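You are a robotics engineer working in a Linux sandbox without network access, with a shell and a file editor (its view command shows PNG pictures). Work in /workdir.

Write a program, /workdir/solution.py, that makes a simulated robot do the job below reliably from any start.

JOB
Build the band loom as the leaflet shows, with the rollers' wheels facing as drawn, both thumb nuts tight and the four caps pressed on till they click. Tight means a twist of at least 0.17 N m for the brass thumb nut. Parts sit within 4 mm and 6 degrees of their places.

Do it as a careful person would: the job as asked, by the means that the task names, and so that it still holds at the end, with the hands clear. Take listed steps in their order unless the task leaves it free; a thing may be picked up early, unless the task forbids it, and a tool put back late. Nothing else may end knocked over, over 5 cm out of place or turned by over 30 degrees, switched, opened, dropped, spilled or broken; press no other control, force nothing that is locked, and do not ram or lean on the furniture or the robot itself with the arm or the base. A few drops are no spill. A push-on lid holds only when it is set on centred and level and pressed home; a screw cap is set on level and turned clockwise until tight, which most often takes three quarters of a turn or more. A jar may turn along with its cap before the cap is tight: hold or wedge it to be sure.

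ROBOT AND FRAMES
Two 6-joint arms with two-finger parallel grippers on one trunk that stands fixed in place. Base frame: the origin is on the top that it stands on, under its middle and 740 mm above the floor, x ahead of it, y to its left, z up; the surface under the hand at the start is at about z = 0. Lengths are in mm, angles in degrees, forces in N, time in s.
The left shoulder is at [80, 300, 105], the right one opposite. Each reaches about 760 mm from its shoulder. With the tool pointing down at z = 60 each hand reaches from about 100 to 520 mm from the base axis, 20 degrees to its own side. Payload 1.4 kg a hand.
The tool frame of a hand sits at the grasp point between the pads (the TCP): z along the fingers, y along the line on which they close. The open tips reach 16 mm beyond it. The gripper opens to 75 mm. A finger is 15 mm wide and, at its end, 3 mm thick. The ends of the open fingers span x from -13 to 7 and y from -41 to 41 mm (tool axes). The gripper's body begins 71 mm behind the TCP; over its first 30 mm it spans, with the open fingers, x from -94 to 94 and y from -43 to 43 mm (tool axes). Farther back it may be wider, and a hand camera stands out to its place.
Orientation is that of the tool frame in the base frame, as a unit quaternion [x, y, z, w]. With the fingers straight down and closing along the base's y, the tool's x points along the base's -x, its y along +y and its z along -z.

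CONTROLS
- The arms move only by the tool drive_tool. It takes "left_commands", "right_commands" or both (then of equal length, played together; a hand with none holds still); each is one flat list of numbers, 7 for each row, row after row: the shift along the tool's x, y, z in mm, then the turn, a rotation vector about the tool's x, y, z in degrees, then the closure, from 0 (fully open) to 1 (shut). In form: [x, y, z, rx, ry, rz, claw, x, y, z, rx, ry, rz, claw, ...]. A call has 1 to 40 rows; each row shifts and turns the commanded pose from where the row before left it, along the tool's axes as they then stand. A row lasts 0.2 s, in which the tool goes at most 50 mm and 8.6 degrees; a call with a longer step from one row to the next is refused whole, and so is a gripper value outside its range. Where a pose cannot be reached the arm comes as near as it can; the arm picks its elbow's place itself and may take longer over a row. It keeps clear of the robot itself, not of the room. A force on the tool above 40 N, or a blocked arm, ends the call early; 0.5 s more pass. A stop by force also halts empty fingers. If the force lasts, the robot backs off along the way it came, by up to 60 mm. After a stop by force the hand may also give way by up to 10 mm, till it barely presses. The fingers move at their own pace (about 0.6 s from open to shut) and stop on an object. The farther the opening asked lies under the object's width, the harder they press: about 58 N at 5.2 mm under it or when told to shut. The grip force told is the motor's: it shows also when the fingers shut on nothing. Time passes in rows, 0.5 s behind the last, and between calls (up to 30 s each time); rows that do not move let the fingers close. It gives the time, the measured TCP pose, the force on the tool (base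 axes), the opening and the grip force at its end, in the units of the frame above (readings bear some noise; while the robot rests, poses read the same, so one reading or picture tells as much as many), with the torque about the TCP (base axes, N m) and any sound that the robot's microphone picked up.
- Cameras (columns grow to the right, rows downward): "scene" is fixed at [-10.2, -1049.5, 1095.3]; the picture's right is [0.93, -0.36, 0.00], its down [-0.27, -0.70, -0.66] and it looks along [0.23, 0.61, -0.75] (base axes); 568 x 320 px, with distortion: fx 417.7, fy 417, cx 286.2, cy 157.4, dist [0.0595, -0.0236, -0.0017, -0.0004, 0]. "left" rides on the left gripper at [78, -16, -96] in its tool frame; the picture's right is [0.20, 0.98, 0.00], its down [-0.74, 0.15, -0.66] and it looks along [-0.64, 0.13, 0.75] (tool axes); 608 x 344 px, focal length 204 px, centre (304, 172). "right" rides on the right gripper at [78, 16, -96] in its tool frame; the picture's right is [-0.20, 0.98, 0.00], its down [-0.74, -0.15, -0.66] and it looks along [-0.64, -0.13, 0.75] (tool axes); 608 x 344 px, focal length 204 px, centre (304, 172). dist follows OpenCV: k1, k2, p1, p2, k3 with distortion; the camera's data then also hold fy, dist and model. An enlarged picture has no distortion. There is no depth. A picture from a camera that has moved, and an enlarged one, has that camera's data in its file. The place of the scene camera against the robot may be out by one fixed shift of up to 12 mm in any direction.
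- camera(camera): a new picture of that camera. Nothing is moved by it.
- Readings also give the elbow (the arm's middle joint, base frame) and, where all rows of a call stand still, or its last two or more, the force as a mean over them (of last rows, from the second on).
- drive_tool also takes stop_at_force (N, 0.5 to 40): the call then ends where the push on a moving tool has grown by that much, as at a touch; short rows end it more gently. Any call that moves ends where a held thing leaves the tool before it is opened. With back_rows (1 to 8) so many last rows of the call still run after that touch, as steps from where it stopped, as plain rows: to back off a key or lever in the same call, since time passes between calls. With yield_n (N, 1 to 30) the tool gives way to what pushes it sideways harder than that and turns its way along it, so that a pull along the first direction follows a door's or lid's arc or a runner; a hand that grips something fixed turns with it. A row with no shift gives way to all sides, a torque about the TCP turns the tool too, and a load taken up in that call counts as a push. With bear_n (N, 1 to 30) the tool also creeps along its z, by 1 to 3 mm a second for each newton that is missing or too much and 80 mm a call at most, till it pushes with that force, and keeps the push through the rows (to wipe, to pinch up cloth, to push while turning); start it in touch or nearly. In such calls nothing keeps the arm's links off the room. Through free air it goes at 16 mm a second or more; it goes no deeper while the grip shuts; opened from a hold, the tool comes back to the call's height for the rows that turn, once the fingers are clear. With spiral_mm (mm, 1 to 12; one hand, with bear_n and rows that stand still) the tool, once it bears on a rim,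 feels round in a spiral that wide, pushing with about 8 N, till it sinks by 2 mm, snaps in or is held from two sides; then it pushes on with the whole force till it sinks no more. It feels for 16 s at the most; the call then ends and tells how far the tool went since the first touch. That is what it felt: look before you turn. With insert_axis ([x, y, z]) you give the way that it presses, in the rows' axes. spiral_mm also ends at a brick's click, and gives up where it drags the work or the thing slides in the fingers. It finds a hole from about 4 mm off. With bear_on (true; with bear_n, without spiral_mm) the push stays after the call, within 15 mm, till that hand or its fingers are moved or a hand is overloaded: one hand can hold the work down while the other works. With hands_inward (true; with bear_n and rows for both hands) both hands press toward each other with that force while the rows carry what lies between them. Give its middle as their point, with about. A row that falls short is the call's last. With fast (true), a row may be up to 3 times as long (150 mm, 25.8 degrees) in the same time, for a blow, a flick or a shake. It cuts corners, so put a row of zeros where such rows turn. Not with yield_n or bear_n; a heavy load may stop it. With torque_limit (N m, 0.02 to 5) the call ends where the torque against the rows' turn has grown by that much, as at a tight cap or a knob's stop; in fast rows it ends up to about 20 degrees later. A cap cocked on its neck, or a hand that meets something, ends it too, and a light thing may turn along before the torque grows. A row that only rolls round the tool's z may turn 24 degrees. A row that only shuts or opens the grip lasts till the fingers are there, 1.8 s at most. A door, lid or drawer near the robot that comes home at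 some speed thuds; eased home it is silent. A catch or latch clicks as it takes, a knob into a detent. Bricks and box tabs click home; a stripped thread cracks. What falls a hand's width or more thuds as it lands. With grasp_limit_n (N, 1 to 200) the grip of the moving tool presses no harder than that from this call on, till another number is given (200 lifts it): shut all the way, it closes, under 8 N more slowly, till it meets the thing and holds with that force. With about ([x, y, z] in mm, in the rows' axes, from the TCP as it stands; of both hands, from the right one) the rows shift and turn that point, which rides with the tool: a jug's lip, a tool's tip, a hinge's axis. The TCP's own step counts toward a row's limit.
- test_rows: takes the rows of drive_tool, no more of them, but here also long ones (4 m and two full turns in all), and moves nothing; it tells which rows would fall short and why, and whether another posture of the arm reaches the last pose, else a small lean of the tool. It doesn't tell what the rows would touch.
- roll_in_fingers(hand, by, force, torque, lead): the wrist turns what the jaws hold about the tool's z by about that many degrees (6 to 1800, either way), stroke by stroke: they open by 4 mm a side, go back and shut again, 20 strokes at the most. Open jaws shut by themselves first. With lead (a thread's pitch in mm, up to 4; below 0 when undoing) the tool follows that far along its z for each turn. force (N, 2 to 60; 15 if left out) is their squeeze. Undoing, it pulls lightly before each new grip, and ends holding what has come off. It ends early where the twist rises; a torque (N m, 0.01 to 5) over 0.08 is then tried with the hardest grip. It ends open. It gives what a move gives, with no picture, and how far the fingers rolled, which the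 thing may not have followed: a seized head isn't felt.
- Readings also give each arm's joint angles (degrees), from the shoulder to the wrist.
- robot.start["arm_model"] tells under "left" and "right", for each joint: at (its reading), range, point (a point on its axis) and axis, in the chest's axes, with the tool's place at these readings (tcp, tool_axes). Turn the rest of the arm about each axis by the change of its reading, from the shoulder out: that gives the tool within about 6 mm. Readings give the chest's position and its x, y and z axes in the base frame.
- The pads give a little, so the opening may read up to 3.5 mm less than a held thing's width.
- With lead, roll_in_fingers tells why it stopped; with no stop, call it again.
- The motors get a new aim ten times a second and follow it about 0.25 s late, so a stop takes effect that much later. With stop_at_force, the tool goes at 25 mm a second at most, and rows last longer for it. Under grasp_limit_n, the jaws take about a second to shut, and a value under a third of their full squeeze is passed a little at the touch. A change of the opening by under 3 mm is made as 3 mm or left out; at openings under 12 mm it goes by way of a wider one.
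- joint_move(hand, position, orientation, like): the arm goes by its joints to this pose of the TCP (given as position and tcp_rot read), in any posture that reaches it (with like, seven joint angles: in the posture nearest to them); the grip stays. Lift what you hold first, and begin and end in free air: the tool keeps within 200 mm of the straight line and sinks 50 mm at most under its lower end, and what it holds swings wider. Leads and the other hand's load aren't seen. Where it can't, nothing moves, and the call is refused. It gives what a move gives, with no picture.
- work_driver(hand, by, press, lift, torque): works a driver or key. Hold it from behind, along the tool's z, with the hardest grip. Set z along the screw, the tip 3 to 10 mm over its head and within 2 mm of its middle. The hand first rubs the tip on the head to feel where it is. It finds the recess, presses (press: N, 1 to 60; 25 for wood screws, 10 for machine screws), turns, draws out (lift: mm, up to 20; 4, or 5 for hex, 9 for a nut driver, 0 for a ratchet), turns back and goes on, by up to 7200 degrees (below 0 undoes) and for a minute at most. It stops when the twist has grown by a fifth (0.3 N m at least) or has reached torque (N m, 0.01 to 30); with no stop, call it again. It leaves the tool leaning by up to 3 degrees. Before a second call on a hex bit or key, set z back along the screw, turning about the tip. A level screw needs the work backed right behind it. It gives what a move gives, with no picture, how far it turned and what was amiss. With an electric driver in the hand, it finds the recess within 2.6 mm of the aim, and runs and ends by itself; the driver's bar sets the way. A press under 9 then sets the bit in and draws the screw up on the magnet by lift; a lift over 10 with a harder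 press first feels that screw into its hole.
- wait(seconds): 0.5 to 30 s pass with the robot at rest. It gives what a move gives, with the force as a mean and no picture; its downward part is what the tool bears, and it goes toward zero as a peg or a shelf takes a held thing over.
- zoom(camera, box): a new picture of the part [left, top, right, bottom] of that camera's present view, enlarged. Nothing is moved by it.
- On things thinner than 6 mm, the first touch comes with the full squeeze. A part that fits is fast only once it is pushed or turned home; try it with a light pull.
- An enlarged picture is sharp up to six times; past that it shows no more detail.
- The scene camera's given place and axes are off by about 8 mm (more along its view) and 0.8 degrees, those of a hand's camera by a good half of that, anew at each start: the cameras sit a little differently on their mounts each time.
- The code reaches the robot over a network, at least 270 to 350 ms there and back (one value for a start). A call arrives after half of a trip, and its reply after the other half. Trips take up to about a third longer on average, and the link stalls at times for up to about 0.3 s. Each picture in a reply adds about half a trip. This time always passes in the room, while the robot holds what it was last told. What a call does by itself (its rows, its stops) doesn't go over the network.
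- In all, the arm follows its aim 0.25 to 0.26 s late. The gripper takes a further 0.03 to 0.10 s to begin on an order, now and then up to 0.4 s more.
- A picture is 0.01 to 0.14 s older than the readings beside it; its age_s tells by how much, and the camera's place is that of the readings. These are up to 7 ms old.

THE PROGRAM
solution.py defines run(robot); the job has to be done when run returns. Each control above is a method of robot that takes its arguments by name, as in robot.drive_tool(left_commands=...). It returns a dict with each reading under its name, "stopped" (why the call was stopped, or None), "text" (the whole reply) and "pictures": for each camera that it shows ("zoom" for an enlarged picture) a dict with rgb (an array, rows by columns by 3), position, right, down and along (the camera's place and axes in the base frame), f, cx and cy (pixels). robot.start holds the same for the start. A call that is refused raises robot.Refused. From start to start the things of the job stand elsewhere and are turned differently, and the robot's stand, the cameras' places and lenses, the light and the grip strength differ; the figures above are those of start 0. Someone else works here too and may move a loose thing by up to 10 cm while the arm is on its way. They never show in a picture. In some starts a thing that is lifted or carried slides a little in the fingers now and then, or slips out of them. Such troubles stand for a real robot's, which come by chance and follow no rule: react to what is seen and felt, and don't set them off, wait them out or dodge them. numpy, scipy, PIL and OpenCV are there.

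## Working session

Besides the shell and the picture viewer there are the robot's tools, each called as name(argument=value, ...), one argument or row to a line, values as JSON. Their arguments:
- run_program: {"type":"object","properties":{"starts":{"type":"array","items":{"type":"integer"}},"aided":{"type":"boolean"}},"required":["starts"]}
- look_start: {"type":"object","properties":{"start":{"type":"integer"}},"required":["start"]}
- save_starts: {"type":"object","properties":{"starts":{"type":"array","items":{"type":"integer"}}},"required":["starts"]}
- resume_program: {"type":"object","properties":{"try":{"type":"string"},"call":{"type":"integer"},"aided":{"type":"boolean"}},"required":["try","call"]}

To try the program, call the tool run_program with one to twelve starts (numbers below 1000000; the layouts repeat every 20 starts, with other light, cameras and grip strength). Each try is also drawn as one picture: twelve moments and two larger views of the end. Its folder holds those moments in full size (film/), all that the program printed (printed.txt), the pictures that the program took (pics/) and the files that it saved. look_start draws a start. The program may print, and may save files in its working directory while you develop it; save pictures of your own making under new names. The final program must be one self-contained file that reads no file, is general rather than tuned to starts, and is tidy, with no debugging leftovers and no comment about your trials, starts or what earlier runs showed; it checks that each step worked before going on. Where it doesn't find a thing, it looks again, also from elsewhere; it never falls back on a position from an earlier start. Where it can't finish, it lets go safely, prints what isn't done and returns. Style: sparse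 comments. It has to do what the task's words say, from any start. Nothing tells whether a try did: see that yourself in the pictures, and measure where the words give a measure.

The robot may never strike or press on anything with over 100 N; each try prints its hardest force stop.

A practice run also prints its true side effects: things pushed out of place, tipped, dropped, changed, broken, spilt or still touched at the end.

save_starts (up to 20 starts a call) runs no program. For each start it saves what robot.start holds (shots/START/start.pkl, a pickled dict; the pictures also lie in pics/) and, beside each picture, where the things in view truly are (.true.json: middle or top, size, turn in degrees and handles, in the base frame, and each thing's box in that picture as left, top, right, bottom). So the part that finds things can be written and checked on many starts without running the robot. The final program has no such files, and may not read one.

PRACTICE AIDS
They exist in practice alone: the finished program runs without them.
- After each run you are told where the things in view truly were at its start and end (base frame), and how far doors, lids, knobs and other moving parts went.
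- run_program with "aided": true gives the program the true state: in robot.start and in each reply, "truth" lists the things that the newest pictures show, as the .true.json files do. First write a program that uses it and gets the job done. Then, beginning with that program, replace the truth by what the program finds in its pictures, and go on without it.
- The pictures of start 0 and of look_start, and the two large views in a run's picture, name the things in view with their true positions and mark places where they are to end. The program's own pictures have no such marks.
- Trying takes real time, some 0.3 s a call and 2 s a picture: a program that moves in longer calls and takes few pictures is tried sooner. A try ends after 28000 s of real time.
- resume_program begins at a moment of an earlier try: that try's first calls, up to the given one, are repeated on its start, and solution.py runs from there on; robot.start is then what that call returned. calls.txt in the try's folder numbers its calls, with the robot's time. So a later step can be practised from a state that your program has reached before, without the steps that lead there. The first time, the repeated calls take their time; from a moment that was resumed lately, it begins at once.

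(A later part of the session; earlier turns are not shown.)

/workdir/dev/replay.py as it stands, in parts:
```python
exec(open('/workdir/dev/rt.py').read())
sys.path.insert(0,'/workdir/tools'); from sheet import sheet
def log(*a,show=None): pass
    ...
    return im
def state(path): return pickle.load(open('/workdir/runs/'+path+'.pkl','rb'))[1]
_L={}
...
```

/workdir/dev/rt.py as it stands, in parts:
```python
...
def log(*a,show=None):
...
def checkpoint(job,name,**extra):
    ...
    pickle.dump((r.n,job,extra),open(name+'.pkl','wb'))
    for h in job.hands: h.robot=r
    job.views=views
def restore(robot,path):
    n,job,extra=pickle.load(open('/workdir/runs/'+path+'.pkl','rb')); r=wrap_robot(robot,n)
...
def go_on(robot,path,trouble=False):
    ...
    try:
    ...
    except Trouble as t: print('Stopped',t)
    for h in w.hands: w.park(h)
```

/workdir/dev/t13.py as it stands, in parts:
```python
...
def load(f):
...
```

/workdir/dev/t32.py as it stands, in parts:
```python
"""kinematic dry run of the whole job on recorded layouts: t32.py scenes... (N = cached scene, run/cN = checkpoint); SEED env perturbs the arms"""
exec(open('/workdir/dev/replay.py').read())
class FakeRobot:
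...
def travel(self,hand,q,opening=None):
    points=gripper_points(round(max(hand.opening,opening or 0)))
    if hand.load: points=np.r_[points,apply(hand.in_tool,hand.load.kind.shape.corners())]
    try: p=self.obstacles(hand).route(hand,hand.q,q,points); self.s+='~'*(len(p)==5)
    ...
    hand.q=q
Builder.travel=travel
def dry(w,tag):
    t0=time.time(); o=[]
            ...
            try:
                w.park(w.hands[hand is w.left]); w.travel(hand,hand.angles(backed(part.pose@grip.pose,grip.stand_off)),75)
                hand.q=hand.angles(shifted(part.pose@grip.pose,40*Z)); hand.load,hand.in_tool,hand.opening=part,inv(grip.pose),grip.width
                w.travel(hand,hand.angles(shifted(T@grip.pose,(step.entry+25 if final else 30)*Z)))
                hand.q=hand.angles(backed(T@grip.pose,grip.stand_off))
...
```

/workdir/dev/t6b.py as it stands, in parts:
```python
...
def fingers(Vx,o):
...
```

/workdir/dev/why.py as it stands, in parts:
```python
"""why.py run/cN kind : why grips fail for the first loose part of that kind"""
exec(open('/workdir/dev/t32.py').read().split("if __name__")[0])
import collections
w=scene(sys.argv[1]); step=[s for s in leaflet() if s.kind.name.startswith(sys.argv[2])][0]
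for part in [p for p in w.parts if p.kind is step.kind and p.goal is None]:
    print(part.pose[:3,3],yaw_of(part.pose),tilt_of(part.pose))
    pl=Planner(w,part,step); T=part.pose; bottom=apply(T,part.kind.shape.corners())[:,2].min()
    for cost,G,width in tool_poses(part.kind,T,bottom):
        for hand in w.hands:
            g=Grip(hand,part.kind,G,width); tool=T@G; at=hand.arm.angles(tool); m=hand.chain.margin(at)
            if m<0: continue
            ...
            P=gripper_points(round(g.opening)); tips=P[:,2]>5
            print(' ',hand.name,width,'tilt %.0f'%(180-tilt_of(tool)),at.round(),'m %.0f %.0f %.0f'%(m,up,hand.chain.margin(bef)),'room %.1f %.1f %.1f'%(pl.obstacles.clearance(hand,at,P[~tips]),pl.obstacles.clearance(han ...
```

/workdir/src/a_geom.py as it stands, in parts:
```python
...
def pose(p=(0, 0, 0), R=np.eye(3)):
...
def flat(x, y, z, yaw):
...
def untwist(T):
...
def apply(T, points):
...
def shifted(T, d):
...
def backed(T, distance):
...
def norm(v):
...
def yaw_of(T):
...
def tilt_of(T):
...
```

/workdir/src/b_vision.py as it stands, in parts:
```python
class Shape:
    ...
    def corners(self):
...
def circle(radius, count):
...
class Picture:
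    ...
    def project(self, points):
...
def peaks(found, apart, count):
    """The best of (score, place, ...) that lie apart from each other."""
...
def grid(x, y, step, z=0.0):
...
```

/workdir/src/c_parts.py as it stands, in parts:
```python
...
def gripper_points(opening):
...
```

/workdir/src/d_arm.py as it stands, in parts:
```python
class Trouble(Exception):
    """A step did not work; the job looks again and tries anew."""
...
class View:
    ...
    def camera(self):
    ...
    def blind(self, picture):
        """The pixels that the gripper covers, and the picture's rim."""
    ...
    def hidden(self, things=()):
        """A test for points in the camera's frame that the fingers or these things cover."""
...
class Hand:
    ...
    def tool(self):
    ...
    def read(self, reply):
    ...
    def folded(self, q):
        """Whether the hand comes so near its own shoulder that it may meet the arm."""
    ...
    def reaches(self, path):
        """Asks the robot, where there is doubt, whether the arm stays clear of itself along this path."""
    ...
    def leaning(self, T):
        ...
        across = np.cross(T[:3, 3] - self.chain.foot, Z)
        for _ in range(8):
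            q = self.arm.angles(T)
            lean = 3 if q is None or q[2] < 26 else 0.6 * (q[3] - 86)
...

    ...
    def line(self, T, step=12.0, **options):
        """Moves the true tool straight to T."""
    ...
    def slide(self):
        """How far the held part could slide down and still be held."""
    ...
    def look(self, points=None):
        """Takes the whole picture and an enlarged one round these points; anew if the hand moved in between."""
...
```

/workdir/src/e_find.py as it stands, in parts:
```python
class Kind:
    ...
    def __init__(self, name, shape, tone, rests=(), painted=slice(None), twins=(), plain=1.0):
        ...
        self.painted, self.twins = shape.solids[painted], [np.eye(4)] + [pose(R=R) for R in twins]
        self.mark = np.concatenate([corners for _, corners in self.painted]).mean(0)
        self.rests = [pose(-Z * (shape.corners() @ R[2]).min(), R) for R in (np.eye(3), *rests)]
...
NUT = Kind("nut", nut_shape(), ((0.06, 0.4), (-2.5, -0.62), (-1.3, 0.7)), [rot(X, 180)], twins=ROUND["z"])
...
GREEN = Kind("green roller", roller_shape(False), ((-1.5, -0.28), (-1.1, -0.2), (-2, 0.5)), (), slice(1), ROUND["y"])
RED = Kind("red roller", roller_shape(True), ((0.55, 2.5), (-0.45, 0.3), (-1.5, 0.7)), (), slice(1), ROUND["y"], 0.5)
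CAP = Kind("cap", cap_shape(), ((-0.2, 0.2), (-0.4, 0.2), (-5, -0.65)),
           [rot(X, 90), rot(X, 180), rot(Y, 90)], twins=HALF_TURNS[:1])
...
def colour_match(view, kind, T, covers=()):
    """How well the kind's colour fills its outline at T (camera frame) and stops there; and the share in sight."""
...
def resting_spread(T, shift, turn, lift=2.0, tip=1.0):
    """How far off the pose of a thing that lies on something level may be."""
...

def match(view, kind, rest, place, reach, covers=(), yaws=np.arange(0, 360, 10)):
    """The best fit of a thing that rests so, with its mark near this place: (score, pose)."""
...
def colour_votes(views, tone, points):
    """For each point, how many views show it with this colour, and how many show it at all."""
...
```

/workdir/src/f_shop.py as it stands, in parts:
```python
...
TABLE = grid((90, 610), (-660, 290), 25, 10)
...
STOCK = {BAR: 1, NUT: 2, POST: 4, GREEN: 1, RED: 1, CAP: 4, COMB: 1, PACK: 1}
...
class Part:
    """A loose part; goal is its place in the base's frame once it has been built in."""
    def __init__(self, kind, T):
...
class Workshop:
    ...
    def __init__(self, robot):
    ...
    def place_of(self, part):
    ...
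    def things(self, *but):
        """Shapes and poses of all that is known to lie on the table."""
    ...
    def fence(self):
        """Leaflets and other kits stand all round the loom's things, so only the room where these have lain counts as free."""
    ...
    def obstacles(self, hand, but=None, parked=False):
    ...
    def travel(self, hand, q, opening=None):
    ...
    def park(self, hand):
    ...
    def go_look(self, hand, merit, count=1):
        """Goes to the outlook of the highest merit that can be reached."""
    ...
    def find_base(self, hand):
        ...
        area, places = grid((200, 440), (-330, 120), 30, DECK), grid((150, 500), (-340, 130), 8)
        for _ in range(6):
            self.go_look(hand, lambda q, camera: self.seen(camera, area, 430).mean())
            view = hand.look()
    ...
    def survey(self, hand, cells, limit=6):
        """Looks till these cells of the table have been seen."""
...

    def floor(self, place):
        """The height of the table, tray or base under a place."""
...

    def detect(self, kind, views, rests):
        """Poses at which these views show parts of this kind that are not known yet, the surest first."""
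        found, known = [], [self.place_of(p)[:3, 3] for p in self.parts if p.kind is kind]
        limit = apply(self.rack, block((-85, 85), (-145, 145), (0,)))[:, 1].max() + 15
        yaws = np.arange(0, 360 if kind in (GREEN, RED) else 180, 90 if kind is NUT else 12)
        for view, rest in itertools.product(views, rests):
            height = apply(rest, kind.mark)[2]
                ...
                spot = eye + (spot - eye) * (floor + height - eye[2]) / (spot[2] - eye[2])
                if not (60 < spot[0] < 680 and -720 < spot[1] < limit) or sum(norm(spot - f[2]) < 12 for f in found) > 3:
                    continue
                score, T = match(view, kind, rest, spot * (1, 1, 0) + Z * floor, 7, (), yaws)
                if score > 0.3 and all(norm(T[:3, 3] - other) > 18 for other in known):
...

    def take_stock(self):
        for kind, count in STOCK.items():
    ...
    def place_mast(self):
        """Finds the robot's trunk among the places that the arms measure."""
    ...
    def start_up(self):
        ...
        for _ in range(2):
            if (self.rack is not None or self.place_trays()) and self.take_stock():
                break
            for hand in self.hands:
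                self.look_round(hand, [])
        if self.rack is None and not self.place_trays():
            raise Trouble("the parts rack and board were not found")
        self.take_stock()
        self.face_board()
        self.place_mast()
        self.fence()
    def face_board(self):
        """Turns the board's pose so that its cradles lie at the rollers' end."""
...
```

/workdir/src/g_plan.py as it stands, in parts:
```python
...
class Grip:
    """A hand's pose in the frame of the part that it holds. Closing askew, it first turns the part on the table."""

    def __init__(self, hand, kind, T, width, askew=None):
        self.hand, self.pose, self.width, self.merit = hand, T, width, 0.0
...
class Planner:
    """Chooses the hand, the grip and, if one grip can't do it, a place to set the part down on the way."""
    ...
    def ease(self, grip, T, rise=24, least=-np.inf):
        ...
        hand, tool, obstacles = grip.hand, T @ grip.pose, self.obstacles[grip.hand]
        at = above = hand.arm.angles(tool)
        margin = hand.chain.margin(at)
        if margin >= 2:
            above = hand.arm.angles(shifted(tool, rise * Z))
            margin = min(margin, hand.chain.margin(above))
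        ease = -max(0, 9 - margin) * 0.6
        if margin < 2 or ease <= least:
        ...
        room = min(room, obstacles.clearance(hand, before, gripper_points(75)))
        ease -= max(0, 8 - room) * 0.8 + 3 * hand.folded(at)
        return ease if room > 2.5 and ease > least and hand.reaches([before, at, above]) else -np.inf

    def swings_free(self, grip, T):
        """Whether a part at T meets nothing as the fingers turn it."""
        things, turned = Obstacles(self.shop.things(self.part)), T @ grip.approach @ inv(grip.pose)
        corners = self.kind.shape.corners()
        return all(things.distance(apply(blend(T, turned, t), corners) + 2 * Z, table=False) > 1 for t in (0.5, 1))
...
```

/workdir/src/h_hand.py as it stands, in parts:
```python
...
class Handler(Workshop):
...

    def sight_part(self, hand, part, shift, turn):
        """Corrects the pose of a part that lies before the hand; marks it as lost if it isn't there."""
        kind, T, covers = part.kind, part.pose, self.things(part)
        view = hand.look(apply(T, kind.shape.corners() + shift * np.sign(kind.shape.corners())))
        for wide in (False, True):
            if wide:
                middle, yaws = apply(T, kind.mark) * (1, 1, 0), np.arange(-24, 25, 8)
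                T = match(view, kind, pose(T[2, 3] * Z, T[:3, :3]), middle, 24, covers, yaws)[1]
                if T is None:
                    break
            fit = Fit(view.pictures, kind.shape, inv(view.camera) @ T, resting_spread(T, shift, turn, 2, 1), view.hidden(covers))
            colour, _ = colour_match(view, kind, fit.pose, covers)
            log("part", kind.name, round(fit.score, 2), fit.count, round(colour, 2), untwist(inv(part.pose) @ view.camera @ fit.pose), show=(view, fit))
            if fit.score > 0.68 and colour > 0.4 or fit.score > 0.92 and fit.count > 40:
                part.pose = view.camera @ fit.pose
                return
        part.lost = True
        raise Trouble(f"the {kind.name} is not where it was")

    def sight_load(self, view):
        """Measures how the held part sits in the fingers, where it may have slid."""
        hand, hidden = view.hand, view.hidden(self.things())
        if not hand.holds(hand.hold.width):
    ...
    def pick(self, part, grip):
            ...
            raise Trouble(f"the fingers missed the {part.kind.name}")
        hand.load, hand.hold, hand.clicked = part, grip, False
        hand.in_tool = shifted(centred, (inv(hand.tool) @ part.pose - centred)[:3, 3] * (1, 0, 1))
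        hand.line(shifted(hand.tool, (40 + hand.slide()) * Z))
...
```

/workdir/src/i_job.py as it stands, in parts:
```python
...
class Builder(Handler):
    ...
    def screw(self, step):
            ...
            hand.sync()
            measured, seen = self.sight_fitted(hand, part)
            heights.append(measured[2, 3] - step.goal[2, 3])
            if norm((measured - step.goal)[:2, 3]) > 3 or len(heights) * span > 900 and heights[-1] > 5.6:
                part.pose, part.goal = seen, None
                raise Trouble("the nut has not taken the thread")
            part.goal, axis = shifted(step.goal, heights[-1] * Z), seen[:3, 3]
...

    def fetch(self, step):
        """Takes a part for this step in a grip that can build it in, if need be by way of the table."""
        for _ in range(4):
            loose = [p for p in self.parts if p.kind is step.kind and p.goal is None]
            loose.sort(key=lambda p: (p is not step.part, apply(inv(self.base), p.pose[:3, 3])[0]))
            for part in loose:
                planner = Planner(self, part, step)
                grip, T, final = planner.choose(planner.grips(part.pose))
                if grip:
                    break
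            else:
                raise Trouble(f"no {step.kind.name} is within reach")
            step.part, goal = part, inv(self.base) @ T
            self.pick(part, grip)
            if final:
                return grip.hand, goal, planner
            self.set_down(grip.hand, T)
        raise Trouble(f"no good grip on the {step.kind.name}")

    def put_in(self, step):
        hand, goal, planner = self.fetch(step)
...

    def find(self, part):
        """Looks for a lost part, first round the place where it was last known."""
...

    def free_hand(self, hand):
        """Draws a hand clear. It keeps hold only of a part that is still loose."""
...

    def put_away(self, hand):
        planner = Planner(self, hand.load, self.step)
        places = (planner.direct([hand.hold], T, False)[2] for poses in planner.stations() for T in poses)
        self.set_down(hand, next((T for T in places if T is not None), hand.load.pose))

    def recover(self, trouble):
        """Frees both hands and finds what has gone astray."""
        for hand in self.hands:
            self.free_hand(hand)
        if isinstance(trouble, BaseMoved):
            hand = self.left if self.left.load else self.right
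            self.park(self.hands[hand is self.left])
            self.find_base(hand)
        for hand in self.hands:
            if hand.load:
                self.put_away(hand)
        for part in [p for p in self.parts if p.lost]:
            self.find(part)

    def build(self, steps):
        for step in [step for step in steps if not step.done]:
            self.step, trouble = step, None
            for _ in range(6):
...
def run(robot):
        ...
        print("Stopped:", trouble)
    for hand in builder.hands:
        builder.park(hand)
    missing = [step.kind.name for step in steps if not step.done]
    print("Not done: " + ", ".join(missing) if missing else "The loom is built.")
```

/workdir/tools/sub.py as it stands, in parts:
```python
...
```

```bash
cd /workdir && cat > /tmp/e2.py <<'E'
import sys; sys.path.insert(0,'/workdir/tools')
from sub import *
sub('g_plan.py','''        at = above = hand.arm.angles(tool)
        margin = hand.chain.margin(at)
        if margin >= 2:
            above = hand.arm.angles(shifted(tool, rise * Z))
            margin = min(margin, hand.chain.margin(above))
''','''        at = hand.arm.angles(tool)
        margin = hand.chain.margin(at)
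        if margin >= 2:
            margin = min(margin, hand.chain.margin(hand.arm.angles(shifted(tool, rise * Z))))
''')
sub('g_plan.py','''        ease -= max(0, 8 - room) * 0.8 + 3 * hand.folded(at)
        return ease if room > 2.5 and ease > least and hand.reaches([before, at, above]) else -np.inf
''','''        ease -= max(0, 8 - room) * 0.8 + 3 * hand.folded(at)
        if room < 2.5 or ease <= least:
            return -np.inf
        if hand.folded(at) and not hand.reaches([before, at, hand.arm.angles(hand.leaning(shifted(tool, 42 * Z)))]):
            return -np.inf
        return ease
''')
sub('g_plan.py','def __init__(self, hand, kind, T, width, askew=None):','def __init__(self, hand, kind, T, width, askew=None):')
# floor, vectorised
between('f_shop.py','    def floor(self, place):','    def detect(','''    def floor(self, places):
        """The height of the table, tray or base under these places."""
        levels = ((self.base, (172, 66), DECK), (self.rack, (85, 145), TRAY_FLOOR), (self.board, (80, 145), TRAY_FLOOR))
        return np.max([height * (abs(apply(inv(T), places)[..., :2]) < size).all(-1) for T, size, height in levels], axis=0)

''')
sub('f_shop.py','''    def take_stock(self):''','''    def comb_through(self, kind, views, centre, radius):
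        """Tries every place round a centre that shows the kind's colour; this also finds what leans or lies against its like."""
        places, found = grid(centre[0] + radius * np.array([-1, 1]), centre[1] + radius * np.array([-1, 1]), 4), []
        places[:, 2] = self.floor(places)
        for other in self.parts:
            places = places[norm((places - self.place_of(other)[:3, 3])[:, :2]) > 20 * (other.kind is kind)]
        for view, rest in itertools.product(views, kind.rests):
            picture, mark = view.pictures[-1], apply(rest, kind.mark)
            here, centred = places[colour_votes([view], kind.tone, places + mark * Z)[0] > 0], shifted(rest, -mark * (1, 1, 0))
            hits = picture.sweep(view.camera, kind.shape, centred, here, kind.yaws, 2, view.blind(picture)) if len(here) else []
            for _, spot, yaw in peaks(hits, 15, 3):
                T = flat(*spot, yaw) @ centred
                fit = Fit(view.pictures, kind.shape, inv(view.camera) @ T, resting_spread(T, 4, 6, 4, 7), view.hidden(self.things()))
                colour, share = colour_match(view, kind, fit.pose, self.things())
                found.append((fit.score * colour * min(1, share / 0.6, fit.count / 30), view.camera @ fit.pose))
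        log("comb", kind.name, [(round(float(s), 2), T[:3, 3].round(), round(tilt_of(T))) for s, T in sorted(found, key=lambda v: -v[0])[:4]])
        return [T for score, T in sorted(found, key=lambda v: -v[0]) if score > (0.5 if kind.plain else 0.75)]

    def take_stock(self):''')
sub('f_shop.py','''        yaws = np.arange(0, 360 if kind in (GREEN, RED) else 180, 90 if kind is NUT else 12)
''','')
sub('f_shop.py','7, (), yaws)','7, (), kind.yaws)')
sub('f_shop.py','60 < spot[0] < 680 and -720 < spot[1] < limit','40 < spot[0] < 720 and -800 < spot[1] < limit')
sub('e_find.py','''        self.mark = np''','''        self.yaws = np.arange(0, 360, 12) if len(twins) > 3 and not rests else np.arange(0, 180, 90 if len(twins) > 3 else 12)
        self.mark = np''')
sub('e_find.py','covers=(), yaws=np.arange(0, 360, 10)):','covers, yaws):')
between('h_hand.py','    def sight_part(self','    def sight_load(self','''    def sight_part(self, hand, part, shift, turn):
        """Corrects the pose of a part that lies before the hand; marks it as lost if it isn't there."""
        kind, T, covers = part.kind, part.pose, self.things(part)
        view = hand.look(apply(T, kind.shape.corners() + shift * np.sign(kind.shape.corners())))
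        for wide in (False, True):
            if wide:
                middle, yaws = apply(T, kind.mark) * (1, 1, 0), np.arange(-24, 25, 8)
                T = match(view, kind, pose(T[2, 3] * Z, T[:3, :3]), middle, 24, covers, yaws)[1]
                if T is None:
                    break
            fit, leaning = (Fit(view.pictures, kind.shape, inv(view.camera) @ T, resting_spread(T, shift, turn, *play), view.hidden(covers))
                            for play in ((2, 1), (3, 6)))
            fit = leaning if leaning.score > fit.score + 0.08 else fit
            colour, _ = colour_match(view, kind, fit.pose, covers)
            log("part", kind.name, round(fit.score, 2), fit.count, round(colour, 2), untwist(inv(part.pose) @ view.camera @ fit.pose), show=(view, fit))
            if fit.score > 0.68 and colour > 0.4 or fit.score > 0.92 and fit.count > 40:
                part.pose = view.camera @ fit.pose
                return
        part.lost = True
        raise Trouble(f"the {kind.name} is not where it was")

''')
between('i_job.py','    def fetch(self','    def put_in(self','''    def fetch(self, step):
        """Takes a part for this step in a grip that can build it in, if need be by way of the table."""
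        for _ in range(4):
            loose = [p for p in self.parts if p.kind is step.kind and p.goal is None and not p.lost]
            loose.sort(key=lambda p: (p is not step.part, apply(inv(self.base), p.pose[:3, 3])[0]))
            for part in loose:
                planner = Planner(self, part, step)
                grip, T, final = planner.choose(planner.grips(part.pose))
                if grip:
                    break
            else:
                raise Trouble(f"no {step.kind.name} is within reach")
            step.part, goal = part, inv(self.base) @ T
            self.pick(part, grip)
            if final:
                return grip.hand, goal, planner
            self.set_down(grip.hand, T)
        raise Trouble(f"no good grip on the {step.kind.name}")

''')
sub('i_job.py','''        measured, seen = self.sight_fitted(hand, part)
        if step.kind is not CAP and (norm((measured - goal)[:3, 3]) > 3.2 or gap(measured, goal)[1] > 4.5):
            part.pose, part.goal = seen, None
            raise Trouble(f"the {part.kind.name} does not sit right")
''','''        self.check(hand, step)

    def check(self, hand, step):
        """Makes sure that the step's part sits as it should; if not, it counts as loose again."""
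        part, goal = step.part, step.part.goal
        measured, seen = self.sight_fitted(hand, part)
        if step.kind is CAP:
            sits = any(hand.clicked for hand in self.hands)
        elif step.kind is NUT:
            sits = norm((measured - goal)[:2, 3]) < 3
        else:
            sits = norm((measured - goal)[:3, 3]) < 3.2 and gap(measured, goal)[1] < 4.5
        if not sits:
            part.pose, part.goal = seen, None
            raise Trouble(f"the {part.kind.name} does not sit right")
''')
sub('h_hand.py','''        hand.load, hand.hold, hand.clicked = part, grip, False
''','''        hand.load, hand.hold = part, grip
        self.left.clicked = self.right.clicked = False
''')
between('i_job.py','    def find(self, part):','    def free_hand(self','''    def nearest_hands(self, part):
        """Gives one hand after the other, the nearer first, with the other one out of the way."""
        for hand in sorted(self.hands, key=lambda hand: -hand.side * (part.pose[1, 3] + 40)):
            self.park(self.hands[hand is self.left])
            yield hand

    def found_in_place(self, step):
        """Whether the step's lost part has ended up at its place, be it right or askew."""
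        part, place, hand = step.part, (self.base @ step.goal)[None, :3, 3], next(self.nearest_hands(step.part))
        if norm((place - part.pose[:3, 3])[0, :2]) > 40:
            return False
        self.go_look(hand, lambda q, camera: self.seen(camera, place, 400)[0] * 100 / norm(camera[:3, 3] - place[0]))
        part.goal, part.lost = step.goal, False
        with contextlib.suppress(Trouble):
            self.check(hand, step)
        return not part.lost

    def find(self, part):
        """Looks for a lost part, first round the place where it was last known."""
        centre = part.pose[:3, 3] * (1, 1, 0)
        for radius in (120, 240, 900):
            cells = np.r_[TABLE, centre + grid((-100, 100), (-100, 100), 25, 10)]
            cells = cells[norm((cells - centre)[:, :2]) < radius]
            for hand in self.nearest_hands(part):
                views, cells = self.survey(hand, cells, 4)
                found = self.detect(part.kind, views, part.kind.rests) or self.comb_through(part.kind, views, centre, min(radius, 300))
                if found:
                    part.pose, part.lost, part.tried = found[0], False, []
                    return self.fence()
        raise Trouble(f"the {part.kind.name} is lost")

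''')
sub('f_shop.py','for p in self.parts if p.kind is kind]','for p in self.parts if p.kind is kind and not p.lost]')
sub('f_shop.py','> 20 * (other.kind is kind)]','> 20 * (other.kind is kind and not other.lost)]')
between('i_job.py','    def put_away(self','    def recover(self','''    def put_away(self, hand):
        """Sets the held part down on a free spot; by feel if it can't be seen how it sits in the fingers."""
        part = hand.load
        planner = Planner(self, part, self.step)
        with contextlib.suppress(Trouble):
            self.sight_load(hand.look(self.load_points(hand)))
            grip = Grip(hand, part.kind, inv(hand.in_tool), hand.hold.width)
            for T in itertools.chain(*planner.stations()):
                place = planner.direct([grip], T, False)[2]
                if place is not None:
                    return self.set_down(hand, place)
        self.free_hand(hand)
        if hand.load:
            spot = min(planner.free_spots(), key=lambda spot: norm(spot - hand.chain.foot))
            T = flat(*spot[:2], 18, yaw_of(hand.tool) - 180) @ pose(R=DOWN)
            self.travel(hand, hand.angles(shifted(T, 110 * Z)))
            with contextlib.suppress(Stopped):
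                hand.line(T, stop_at_force=14)
            part.pose, part.lost = hand.tool @ hand.in_tool, True
            self.let_go(hand, hand.hold)

''')
sub('i_job.py','''        for part in [p for p in self.parts if p.lost]:
            self.find(part)
''','''        for part in [p for p in self.parts if p.lost and p.kind is self.step.kind]:
            if not (part is self.step.part and self.found_in_place(self.step)):
                self.find(part)

    def finish(self):
        """Lets go of everything and takes the hands away."""
        for hand in self.hands:
            with contextlib.suppress(Trouble):
                self.free_hand(hand)
                if hand.load:
                    self.put_away(hand)
            for _ in range(3):
                with contextlib.suppress(Trouble):
                    self.park(hand)
''')
sub('i_job.py','''    for hand in builder.hands:
        builder.park(hand)
''','''    builder.finish()
''')
sub('i_job.py','''            for _ in range(6):
                try:''','''            for _ in range(8):
                try:''')
sub('f_shop.py','''        self.take_stock()
        self.face_board()
        self.place_mast()
        self.fence()
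''','''        self.take_stock()
        self.face_board()
        self.place_mast()
        self.fence()
        for kind, count in STOCK.items():
            for _ in range(count - sum(part.kind is kind for part in self.parts)):
                self.parts.append(Part(kind, self.board))
                self.parts[-1].lost = True
''')
sub('/workdir/dev/rt.py','    for h in w.hands: w.park(h)','    w.finish()')
sub('/workdir/dev/rt.py','''    for h in job.hands: h.robot=r
    return''','''    for h in job.hands: h.robot=r
    patch(job)
    return''')
open('/workdir/dev/rt.py','a').write('''
def patch(w):
    if not hasattr(w,'room'): w.room=np.zeros((0,3))
    for p in w.parts:
        if not hasattr(p,'tried'): p.tried=[]
    return w
''')
sub('/workdir/dev/replay.py',"return pickle.load(open('/workdir/runs/'+path+'.pkl','rb'))[1]","return patch(pickle.load(open('/workdir/runs/'+path+'.pkl','rb'))[1])")
sub('/workdir/dev/t32.py','Builder.travel=travel','Builder.travel=travel\nHand.reaches=lambda self,path: max(q[2] for q in path)<149')
sub('/workdir/dev/t32.py','backed(part.pose@grip.pose,grip.stand_off)),75)','backed(part.pose@grip.approach,grip.stand_off)),75); w.s+="s"*grip.askew')
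sub('/workdir/dev/t32.py','''hand.q=hand.angles(shifted(part.pose@grip.pose,40*Z)); hand.load,hand.in_tool,hand.opening=part,inv(grip.pose),grip.width
                w.travel(hand,hand.angles(shifted(T@grip.pose,(step.entry+25 if final else 30)*Z)))''','''hand.q=hand.angles(part.pose@grip.approach); hand.load,hand.in_tool,hand.opening=part,inv(grip.pose),grip.width; hand.q=hand.angles(shifted(hand.tool,(40+hand.slide())*Z))
                w.travel(hand,hand.angles(shifted(T@grip.pose,((step.entry if final else 5)+max(25,12+hand.slide()))*Z)))''')
sub('/workdir/dev/t32.py','''    if hand.load: points=np.r_[points,apply(hand.in_tool,hand.load.kind.shape.corners())]''','''    if hand.load: c=apply(hand.in_tool,hand.load.kind.shape.corners()); points=np.r_[points,c,c-hand.slide()*hand.tool[2,:3]]''')
E
python3 /tmp/e2.py && ls runs/029_start{2,3,6,12,18,7}/c*.pkl | awk -F/ '{print $2,$3}' | sort -k1,1 -k2.2n | awk '!s[$1]++' | tr '\n' ' '; (time python3 dev/t32.py 029_start2/c76 029_start12/c85 2>&1 | tail -12)
```

```text
029_start12 c87.pkl 029_start18 c129.pkl 029_start2 c78.pkl 029_start3 c81.pkl 029_start6 c127.pkl 029_start7 c121.pkl Traceback (most recent call last):
  File "/workdir/dev/t32.py", line 45, in <module>
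    w=scene(a)
  File "/workdir/dev/t32.py", line 6, in scene
    if '/' in a: return state(a)
                        ~~~~~^^^
  File "<string>", line 12, in state
FileNotFoundError: [Errno 2] No such file or directory: '/workdir/runs/029_start2/c76.pkl'
real	0m1.004s
user	0m0.786s
sys	0m0.173s
```

```bash
cd /workdir && ls runs/029_start{3,6,18,7}/c??.pkl; (python3 dev/t32.py 029_start2/c78 029_start3/c81 029_start6/$(basename runs/029_start6/c??.pkl .pkl) 2>&1 | tail -12 > /tmp/a.txt &  python3 dev/t32.py 029_start12/c87 029_start18/$(basename runs/029_start18/c??.pkl .pkl) 029_start7/$(basename runs/029_start7/c??.pkl .pkl) 2>&1 | tail -12; wait; cat /tmp/a.txt)
```

```text
runs/029_start18/c90.pkl
runs/029_start3/c81.pkl
runs/029_start3/c85.pkl
runs/029_start3/c88.pkl
runs/029_start3/c90.pkl
runs/029_start3/c92.pkl
runs/029_start3/c94.pkl
runs/029_start3/c96.pkl
runs/029_start6/c87.pkl
runs/029_start7/c86.pkl
029_start12/c87 4s bar:NONE[(605, -488)] nut:R8(r170) nut:R0(r200) pos:L8 pos:L8 pos:R24 pos:L40 gre:R24 red:R8 cap:R24 cap:L8 cap:R16 cap:R8 com:L48 car:L16
029_start18/c90 9s bar:R16 nut:R16(l130) nut:R16(l200) pos:L16 pos:L0 pos:L8>R0 pos:L32 gre:R32 red:R10 cap:R8w>L24 cap:R16 cap:R16 cap:R16~ com:L32 car:L16
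029_start7/c86 7s bar:R0 nut:R8(r200) nut:R0(r200) pos:L8 pos:L0 pos:R8 pos:R8 gre:R9 red:R9 cap:R16 cap:R8w cap:R1 cap:R0 com:R32 car:L0>R0
029_start2/c78 6s bar:NONE[(591, -572)] nut:R0(r200) nut:R0(r200) pos:L16 pos:L8 pos:R8 pos:R16 gre:R7 red:R8 cap:R16w cap:R8 cap:R0 cap:R8 com:R32 car:L0>R0
029_start3/c81 7s bar:R7 nut:R16(r200) nut:R0(r200) pos:L16 pos:L8 pos:R8 pos:R16 gre:R15 red:R8 cap:L24w cap:R16 cap:R8 cap:NONE[(442, -322)] com:R32 car:L0>R8
029_start6/c87 6s bar:R8 nut:R8(r170) nut:R0(r200) pos:L8 pos:L8 pos:L0>R0 pos:L40 gre:R24 red:R8 cap:L16 cap:R24w cap:R16 cap:NONE[(427, 36)] com:R48 car:L16
```

```bash
cd /workdir && python3 - <<'E'
import sys; sys.path.insert(0,'/workdir/tools')
from sub import *
sub('/workdir/dev/why.py','for cost,G,width in tool','for cost,G,width,askew in tool')
sub('/workdir/dev/why.py','g=Grip(hand,part.kind,G,width); tool=T@G;','g=Grip(hand,part.kind,G,width,askew); tool=T@g.approach; O=pl.obstacles[hand];')
s=open('/workdir/dev/why.py').read().replace('pl.obstacles.clearance','O.clearance').replace("'%.1f'%pl.ease(g,T))","'%.1f'%pl.ease(g,T@g.approach@inv(G)),g.askew and pl.swings_free(g,T))").replace("for part in [p for p in w.parts if p.kind is step.kind and p.goal is None]:","for part in [p for p in w.parts if p.kind is step.kind and p.goal is None and (len(sys.argv)<4 or abs(p.pose[0,3]-float(sys.argv[3]))<2)]:")
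open('/workdir/dev/why.py','w').write(s)
E
python3 dev/why.py 029_start12/c87 bar | head -30; python3 dev/why.py 029_start2/c78 bar | head -30; python3 dev/why.py 029_start3/c81 cap 442 | head -30;  python3 dev/why.py 029_start6/c87 cap 427 | head -30
```

```text
[ 605.2  -488.14    6.02] 148.59261752056497 0.23526870703574929
[ 590.54 -571.74    5.5 ] 111.22096921114407 0.5147860298191242
[443.47  -1.7    9.48] 1.2974929617976132 0.09330322314942692
  left 22 tilt 56 [ 50.  26. 110.  -1. 128.  37.] m 43 41 44 room -19.2 5.9 -9.5 -inf False
  right 22 tilt 56 [ 46.  27. 110.   2. 127.  28.] m 43 42 45 room -18.8 6.4 -9.1 -inf False
  left 22 tilt 48 [ 48.  28. 102.  12. 122.  40.] m 39 37 40 room -8.0 6.0 6.5 -inf False
  right 22 tilt 48 [ 44.  28. 102.  15. 121.  31.] m 39 37 40 room -8.2 6.6 6.4 -inf False
  left 22 tilt 40 [ 46.  30.  94.  24. 116.  41.] m 35 33 35 room -8.5 6.2 17.7 -inf False
  right 22 tilt 40 [ 42.  31.  93.  28. 116.  33.] m 34 33 35 room -8.6 6.7 16.1 -inf False
  left 22 tilt 32 [ 44.  34.  85.  35. 110.  42.] m 30 28 30 room 8.3 6.3 17.4 0.0 False
  right 22 tilt 32 [ 40.  36.  83.  40. 110.  33.] m 29 27 29 room 8.4 6.8 18.3 0.0 False
  left 22 tilt 24 [ 42.  40.  74.  46. 104.  42.] m 25 23 24 room 20.0 6.3 20.8 0.0 False
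  right 22 tilt 24 [ 38.  41.  72.  52. 105.  34.] m 23 21 23 room 18.8 6.9 19.9 0.0 False
  left 22 tilt 16 [40. 46. 62. 57. 98. 41.] m 18 16 16 room 20.6 6.4 20.6 0.0 False
  right 22 tilt 16 [ 37.  49.  58.  65. 100.  33.] m 16 14 14 room 18.9 7.0 20.0 0.0 False
  left 22 tilt 8 [38. 55. 46. 71. 93. 40.] m 10 6 5 room 20.2 6.4 20.2 -1.6 False
  right 22 tilt 8 [35. 60. 37. 81. 95. 32.] m 6 -1 6 room 19.0 7.1 21.1 -inf False
  left 32 tilt 56 [ 27.  30. 102.  11.  41. -44.] m 39 37 36 room -18.9 5.8 -4.8 -inf False
  left 32 tilt 48 [ 29.  32.  95.  22.  48. -47.] m 35 34 35 room -2.0 6.0 -2.9 -inf False
  left 32 tilt 40 [ 32.  34.  88.  32.  55. -48.] m 32 30 31 room -2.4 6.1 1.5 -inf False
  left 32 tilt 32 [ 34.  37.  80.  41.  62. -49.] m 28 26 27 room -1.9 6.2 2.7 -inf False
  left 32 tilt 24 [ 36.  42.  71.  50.  69. -48.] m 23 21 21 room 3.9 6.3 20.7 -3.2 False
  left 32 tilt 16 [ 39.  47.  60.  60.  76. -47.] m 18 15 15 room 1.2 6.3 22.3 -inf False
  left 32 tilt 8 [ 41.  55.  47.  71.  82. -46.] m 11 7 5 room -2.0 6.4 22.9 -inf False
  right 32 tilt 8 [ 29.  44.  70.  67.  83. 117.] m 1 1 2 room 10.2 6.6 23.3 -inf False
  right 32 tilt 16 [ 27.  41.  78.  59.  76. 115.] m 3 3 4 room 7.3 6.5 18.6 -4.4 False
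  right 32 tilt 24 [ 25.  39.  84.  51.  68. 114.] m 4 4 6 room 6.6 6.4 11.3 -4.2 False
  right 32 tilt 32 [ 22.  38.  90.  43.  61. 113.] m 5 5 8 room 1.9 6.2 4.2 -inf False
  right 32 tilt 40 [ 21.  38.  95.  35.  53. 114.] m 4 5 9 room -5.4 6.1 -4.9 -inf False
  right 32 tilt 48 [ 19.  39.  99.  27.  45. 115.] m 3 3 10 room -7.2 5.9 -4.9 -inf False
  right 32 tilt 56 [ 18.  41. 103.  17.  38. 117.] m 1 1 9 room -19.0 5.1 -5.2 -inf False
  right 32 tilt 56 [ 24.  34.  96.  23.  41. -54.] m 35 34 35 room -18.4 6.3 -0.9 -inf False
[426.54  36.23   9.37] -3.7975799979610163 0.06125615308352625
  left 22 tilt 56 [ 46.  18. 124. -11. 124.  25.] m 49 48 47 room -19.8 5.2 -6.7 -inf False
  right 22 tilt 56 [ 53.  32. 100.  11. 134.  44.] m 37 36 38 room -20.4 4.1 -5.7 -inf False
  left 22 tilt 48 [ 44.  19. 116.   3. 119.  28.] m 46 44 47 room -9.1 5.4 4.3 -inf False
  right 22 tilt 48 [ 51.  34.  93.  23. 127.  47.] m 34 32 34 room -9.9 4.2 3.0 -inf False
  left 22 tilt 40 [ 42.  22. 108.  15. 113.  29.] m 41 40 42 room -9.5 5.5 4.5 -inf False
  right 22 tilt 40 [ 49.  36.  84.  34. 120.  49.] m 30 28 30 room -10.2 4.4 5.2 -inf False
  left 22 tilt 32 [ 40.  26.  99.  27. 108.  30.] m 37 35 37 room 7.3 5.6 7.1 -0.7 False
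  right 22 tilt 32 [ 46.  40.  75.  45. 114.  49.] m 25 23 24 room 6.8 4.5 6.3 -1.3 False
  left 22 tilt 24 [ 38.  31.  89.  38. 103.  30.] m 32 30 31 room 11.4 5.7 11.1 0.0 False
  right 22 tilt 24 [ 44.  46.  64.  55. 107.  49.] m 19 17 18 room 10.4 4.7 10.2 0.0 False
  left 22 tilt 16 [37. 37. 78. 50. 99. 29.] m 26 24 25 room 12.7 5.8 17.0 0.0 False
  right 22 tilt 16 [ 42.  53.  50.  67. 101.  48.] m 12 9 9 room 12.1 4.9 15.7 0.0 False
  left 22 tilt 8 [35. 45. 65. 62. 94. 28.] m 20 18 17 room 14.2 5.8 23.1 0.0 False
  right 22 tilt 8 [40. 66. 25. 84. 95. 47.] m 0 -90 1 room 14.5 5.0 20.5 -inf False
  left 22 tilt 0 [34. 54. 49. 75. 90. 27.] m 12 7 2 room 19.9 6.3 22.6 -1.4 False
  left 32 tilt 56 [ 22.  28. 104.  21.  38. -62.] m 36 36 34 room -19.5 0.9 -1.8 -inf False
  left 32 tilt 48 [ 25.  29.  99.  29.  46. -63.] m 37 36 36 room -5.0 0.7 -3.6 -inf False
  left 32 tilt 40 [ 27.  30.  94.  36.  54. -63.] m 34 33 33 room -0.8 0.6 2.7 -inf False
  left 32 tilt 32 [ 30.  32.  88.  43.  61. -62.] m 32 30 30 room 0.2 0.5 7.2 -inf False
  left 32 tilt 24 [ 33.  35.  82.  49.  69. -61.] m 28 27 26 room 0.0 0.4 10.4 -inf False
  left 32 tilt 16 [ 36.  39.  75.  56.  76. -59.] m 25 23 22 room -0.1 0.4 17.6 -inf False
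  left 32 tilt 8 [ 38.  43.  67.  63.  83. -58.] m 21 19 16 room -1.2 0.3 22.2 -inf False
  left 32 tilt 0 [ 41.  49.  58.  71.  90. -56.] m 16 11 7 room -1.7 0.2 15.5 -inf False
  left 32 tilt 8 [ 43.  56.  46.  80.  96. -53.] m 8 1 2 room -4.3 0.2 5.9 -inf False
  right 32 tilt 56 [ 31.  31. 102.   7.  47. -35.] m 39 38 40 room -20.4 0.2 -8.7 -inf False
  right 32 tilt 48 [ 33.  33.  95.  20.  53. -38.] m 35 34 36 room -9.9 0.0 -3.3 -inf False
  right 32 tilt 40 [ 35.  35.  86.  32.  60. -40.] m 31 29 31 room -10.2 -0.0 0.6 -inf False
  right 32 tilt 32 [ 37.  39.  77.  43.  66. -40.] m 26 24 26 room -1.8 -0.1 8.9 -inf False
  right 32 tilt 24 [ 39.  45.  66.  54.  72. -41.] m 20 18 19 room -1.8 -0.2 18.6 -inf False
```

```bash
cd /workdir && cat > solution.py <<'E'
exec(open('/workdir/dev/rt.py').read())
def run(robot):
    robot,w,e=restore(robot,'029_start7/c121')
    for h in w.hands: w.park(h)
    L,R=w.hands; out=[]
    P=np.array([300,-140,170.])
    best=None
    for q in np.random.default_rng(0).uniform((0,-40,60,-20,45,-105),(90,40,125,70,135,105),(6000,6)):
        T=L.arm.tool(q); C=T@L.mount; d=P+Z*90-C[:3,3]; p=apply(inv(C),P+Z*90)
        if 170<T[2,3] and 250<norm(d)<330 and norm(T[:3,3]-P)>230 and abs(d[2])<60 and p[2]>0 and abs(p[0]/p[2])<0.5 and -0.6<p[1]/p[2]<-0.25: best=q; break
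    w.travel(L,best,75)
    for roll,op in ((-90,75),(-45,40),(0,40),(60,40)):
        T=flat(*P,roll+35)@pose(R=DOWN)
        w.travel(R,R.angles(T),op)
        v=L.look(apply(R.tool,gripper_points(75)))
        out.append((v.pictures,v.camera,R.tool,R.opening,R.mount))
    pickle.dump(out,open('out.pkl','wb'))
E
```

```text
(no output)
```

resume_program(
  try="runs/029_start7",
  call=121,
)

```text
start 7: the program ran to its end; ended at 268 s after 20 calls; force stops 0; side effects: none; picture: runs/032_start7/film.png
truly, at the start (base frame, mm): notched loom post middle [189.0, 196.0, 54.0], turned -90.0 degrees; notched loom post middle [254.0, 195.0, 54.0], turned -90.0 degrees; notched loom post middle [189.0, 114.0, 54.0], turned -90.0 degrees; notched loom post middle [254.0, 113.0, 54.0], turned -90.0 degrees; green cloth roller middle [276.0, -388.0, 30.0], turned -90.0 degrees; red warp roller middle [276.0, -460.0, 30.0], turned -90.0 degrees; white warp comb middle [364.0, 106.0, 47.0], turned -90.0 degrees; orange card pack middle [354.0, 190.0, 37.0], turned -90.0 degrees; brown clamp bar middle [411.0, -439.0, 14.0], turned 127.0 degrees; black post cap middle [409.0, -142.0, 10.0], turned 144.0 degrees; black post cap middle [174.0, -91.0, 10.0], turned 75.0 degrees; black post cap middle [435.0, -303.0, 10.0], turned 65.0 degrees; black post cap middle [417.0, -245.0, 10.0], turned -95.0 degrees; brass thumb nut middle [412.0, -543.0, 7.0], turned 161.0 degrees; brass thumb nut middle [150.0, -285.0, 7.0], turned -66.0 degrees; wooden top ring middle [392.0, 380.0, 22.0], turned -90.0 degrees
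truly, at the end (base frame, mm): notched loom post middle [254.0, 195.0, 54.0], turned -90.0 degrees; notched loom post middle [189.0, 114.0, 54.0], turned -90.0 degrees; notched loom post middle [254.0, 113.0, 54.0], turned -90.0 degrees; green cloth roller middle [276.0, -388.0, 30.0], turned -90.0 degrees; red warp roller middle [276.0, -460.0, 30.0], turned -90.0 degrees; white warp comb middle [364.0, 106.0, 47.0], turned -90.0 degrees; orange card pack middle [354.0, 190.0, 37.0], turned -90.0 degrees; brown clamp bar middle [282.0, -74.0, 73.0], turned 90.0 degrees; black post cap middle [409.0, -142.0, 10.0], turned 144.0 degrees; black post cap middle [174.0, -91.0, 10.0], turned 75.0 degrees; black post cap middle [435.0, -303.0, 10.0], turned 65.0 degrees; black post cap middle [417.0, -245.0, 10.0], turned -95.0 degrees; brass thumb nut middle [412.0, -543.0, 7.0], turned 161.0 degrees; loom base middle [282.0, -140.0, 44.0], turned -90.0 degrees; blue parts rack middle [294.0, 154.0, 10.0], turned -90.0 degrees; blue parts board middle [332.0, -425.0, 16.0], turned -90.0 degrees
```

```bash
cd /workdir && cat > dev/t42.py <<'E'
exec(open('/workdir/dev/replay.py').read())
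out=pickle.load(open('runs/032_start7/out.pkl','rb')); ims=[]
for pics,cam,T,op,mount in out:
    p=pics[0]; im=cv2.resize(np.ascontiguousarray(p.rgb[:,:,::-1]).astype('u1'),None,fx=1.25,fy=1.25); im=(255*(im/255.)**0.55).astype('u1')
    for P,c in ((gripper_points(round(op)),(0,0,255)),(mount[None,:3,3],(0,255,0))):
        for u,v in (p.project(apply(inv(cam)@T,P))+0.5)*1.25: cv2.circle(im,(int(u),int(v)),2,c,-1)
    ims.append(im); print(apply(inv(T),cam[:3,3]).round())
sheet(ims,2,'view/s.png',1.0,list('abcd'))
E
python3 dev/t42.py
```

```text
[ 318.   48. -120.]
[ 192.  257. -117.]
[ -49.  318. -120.]
[-299.  118. -117.]
```

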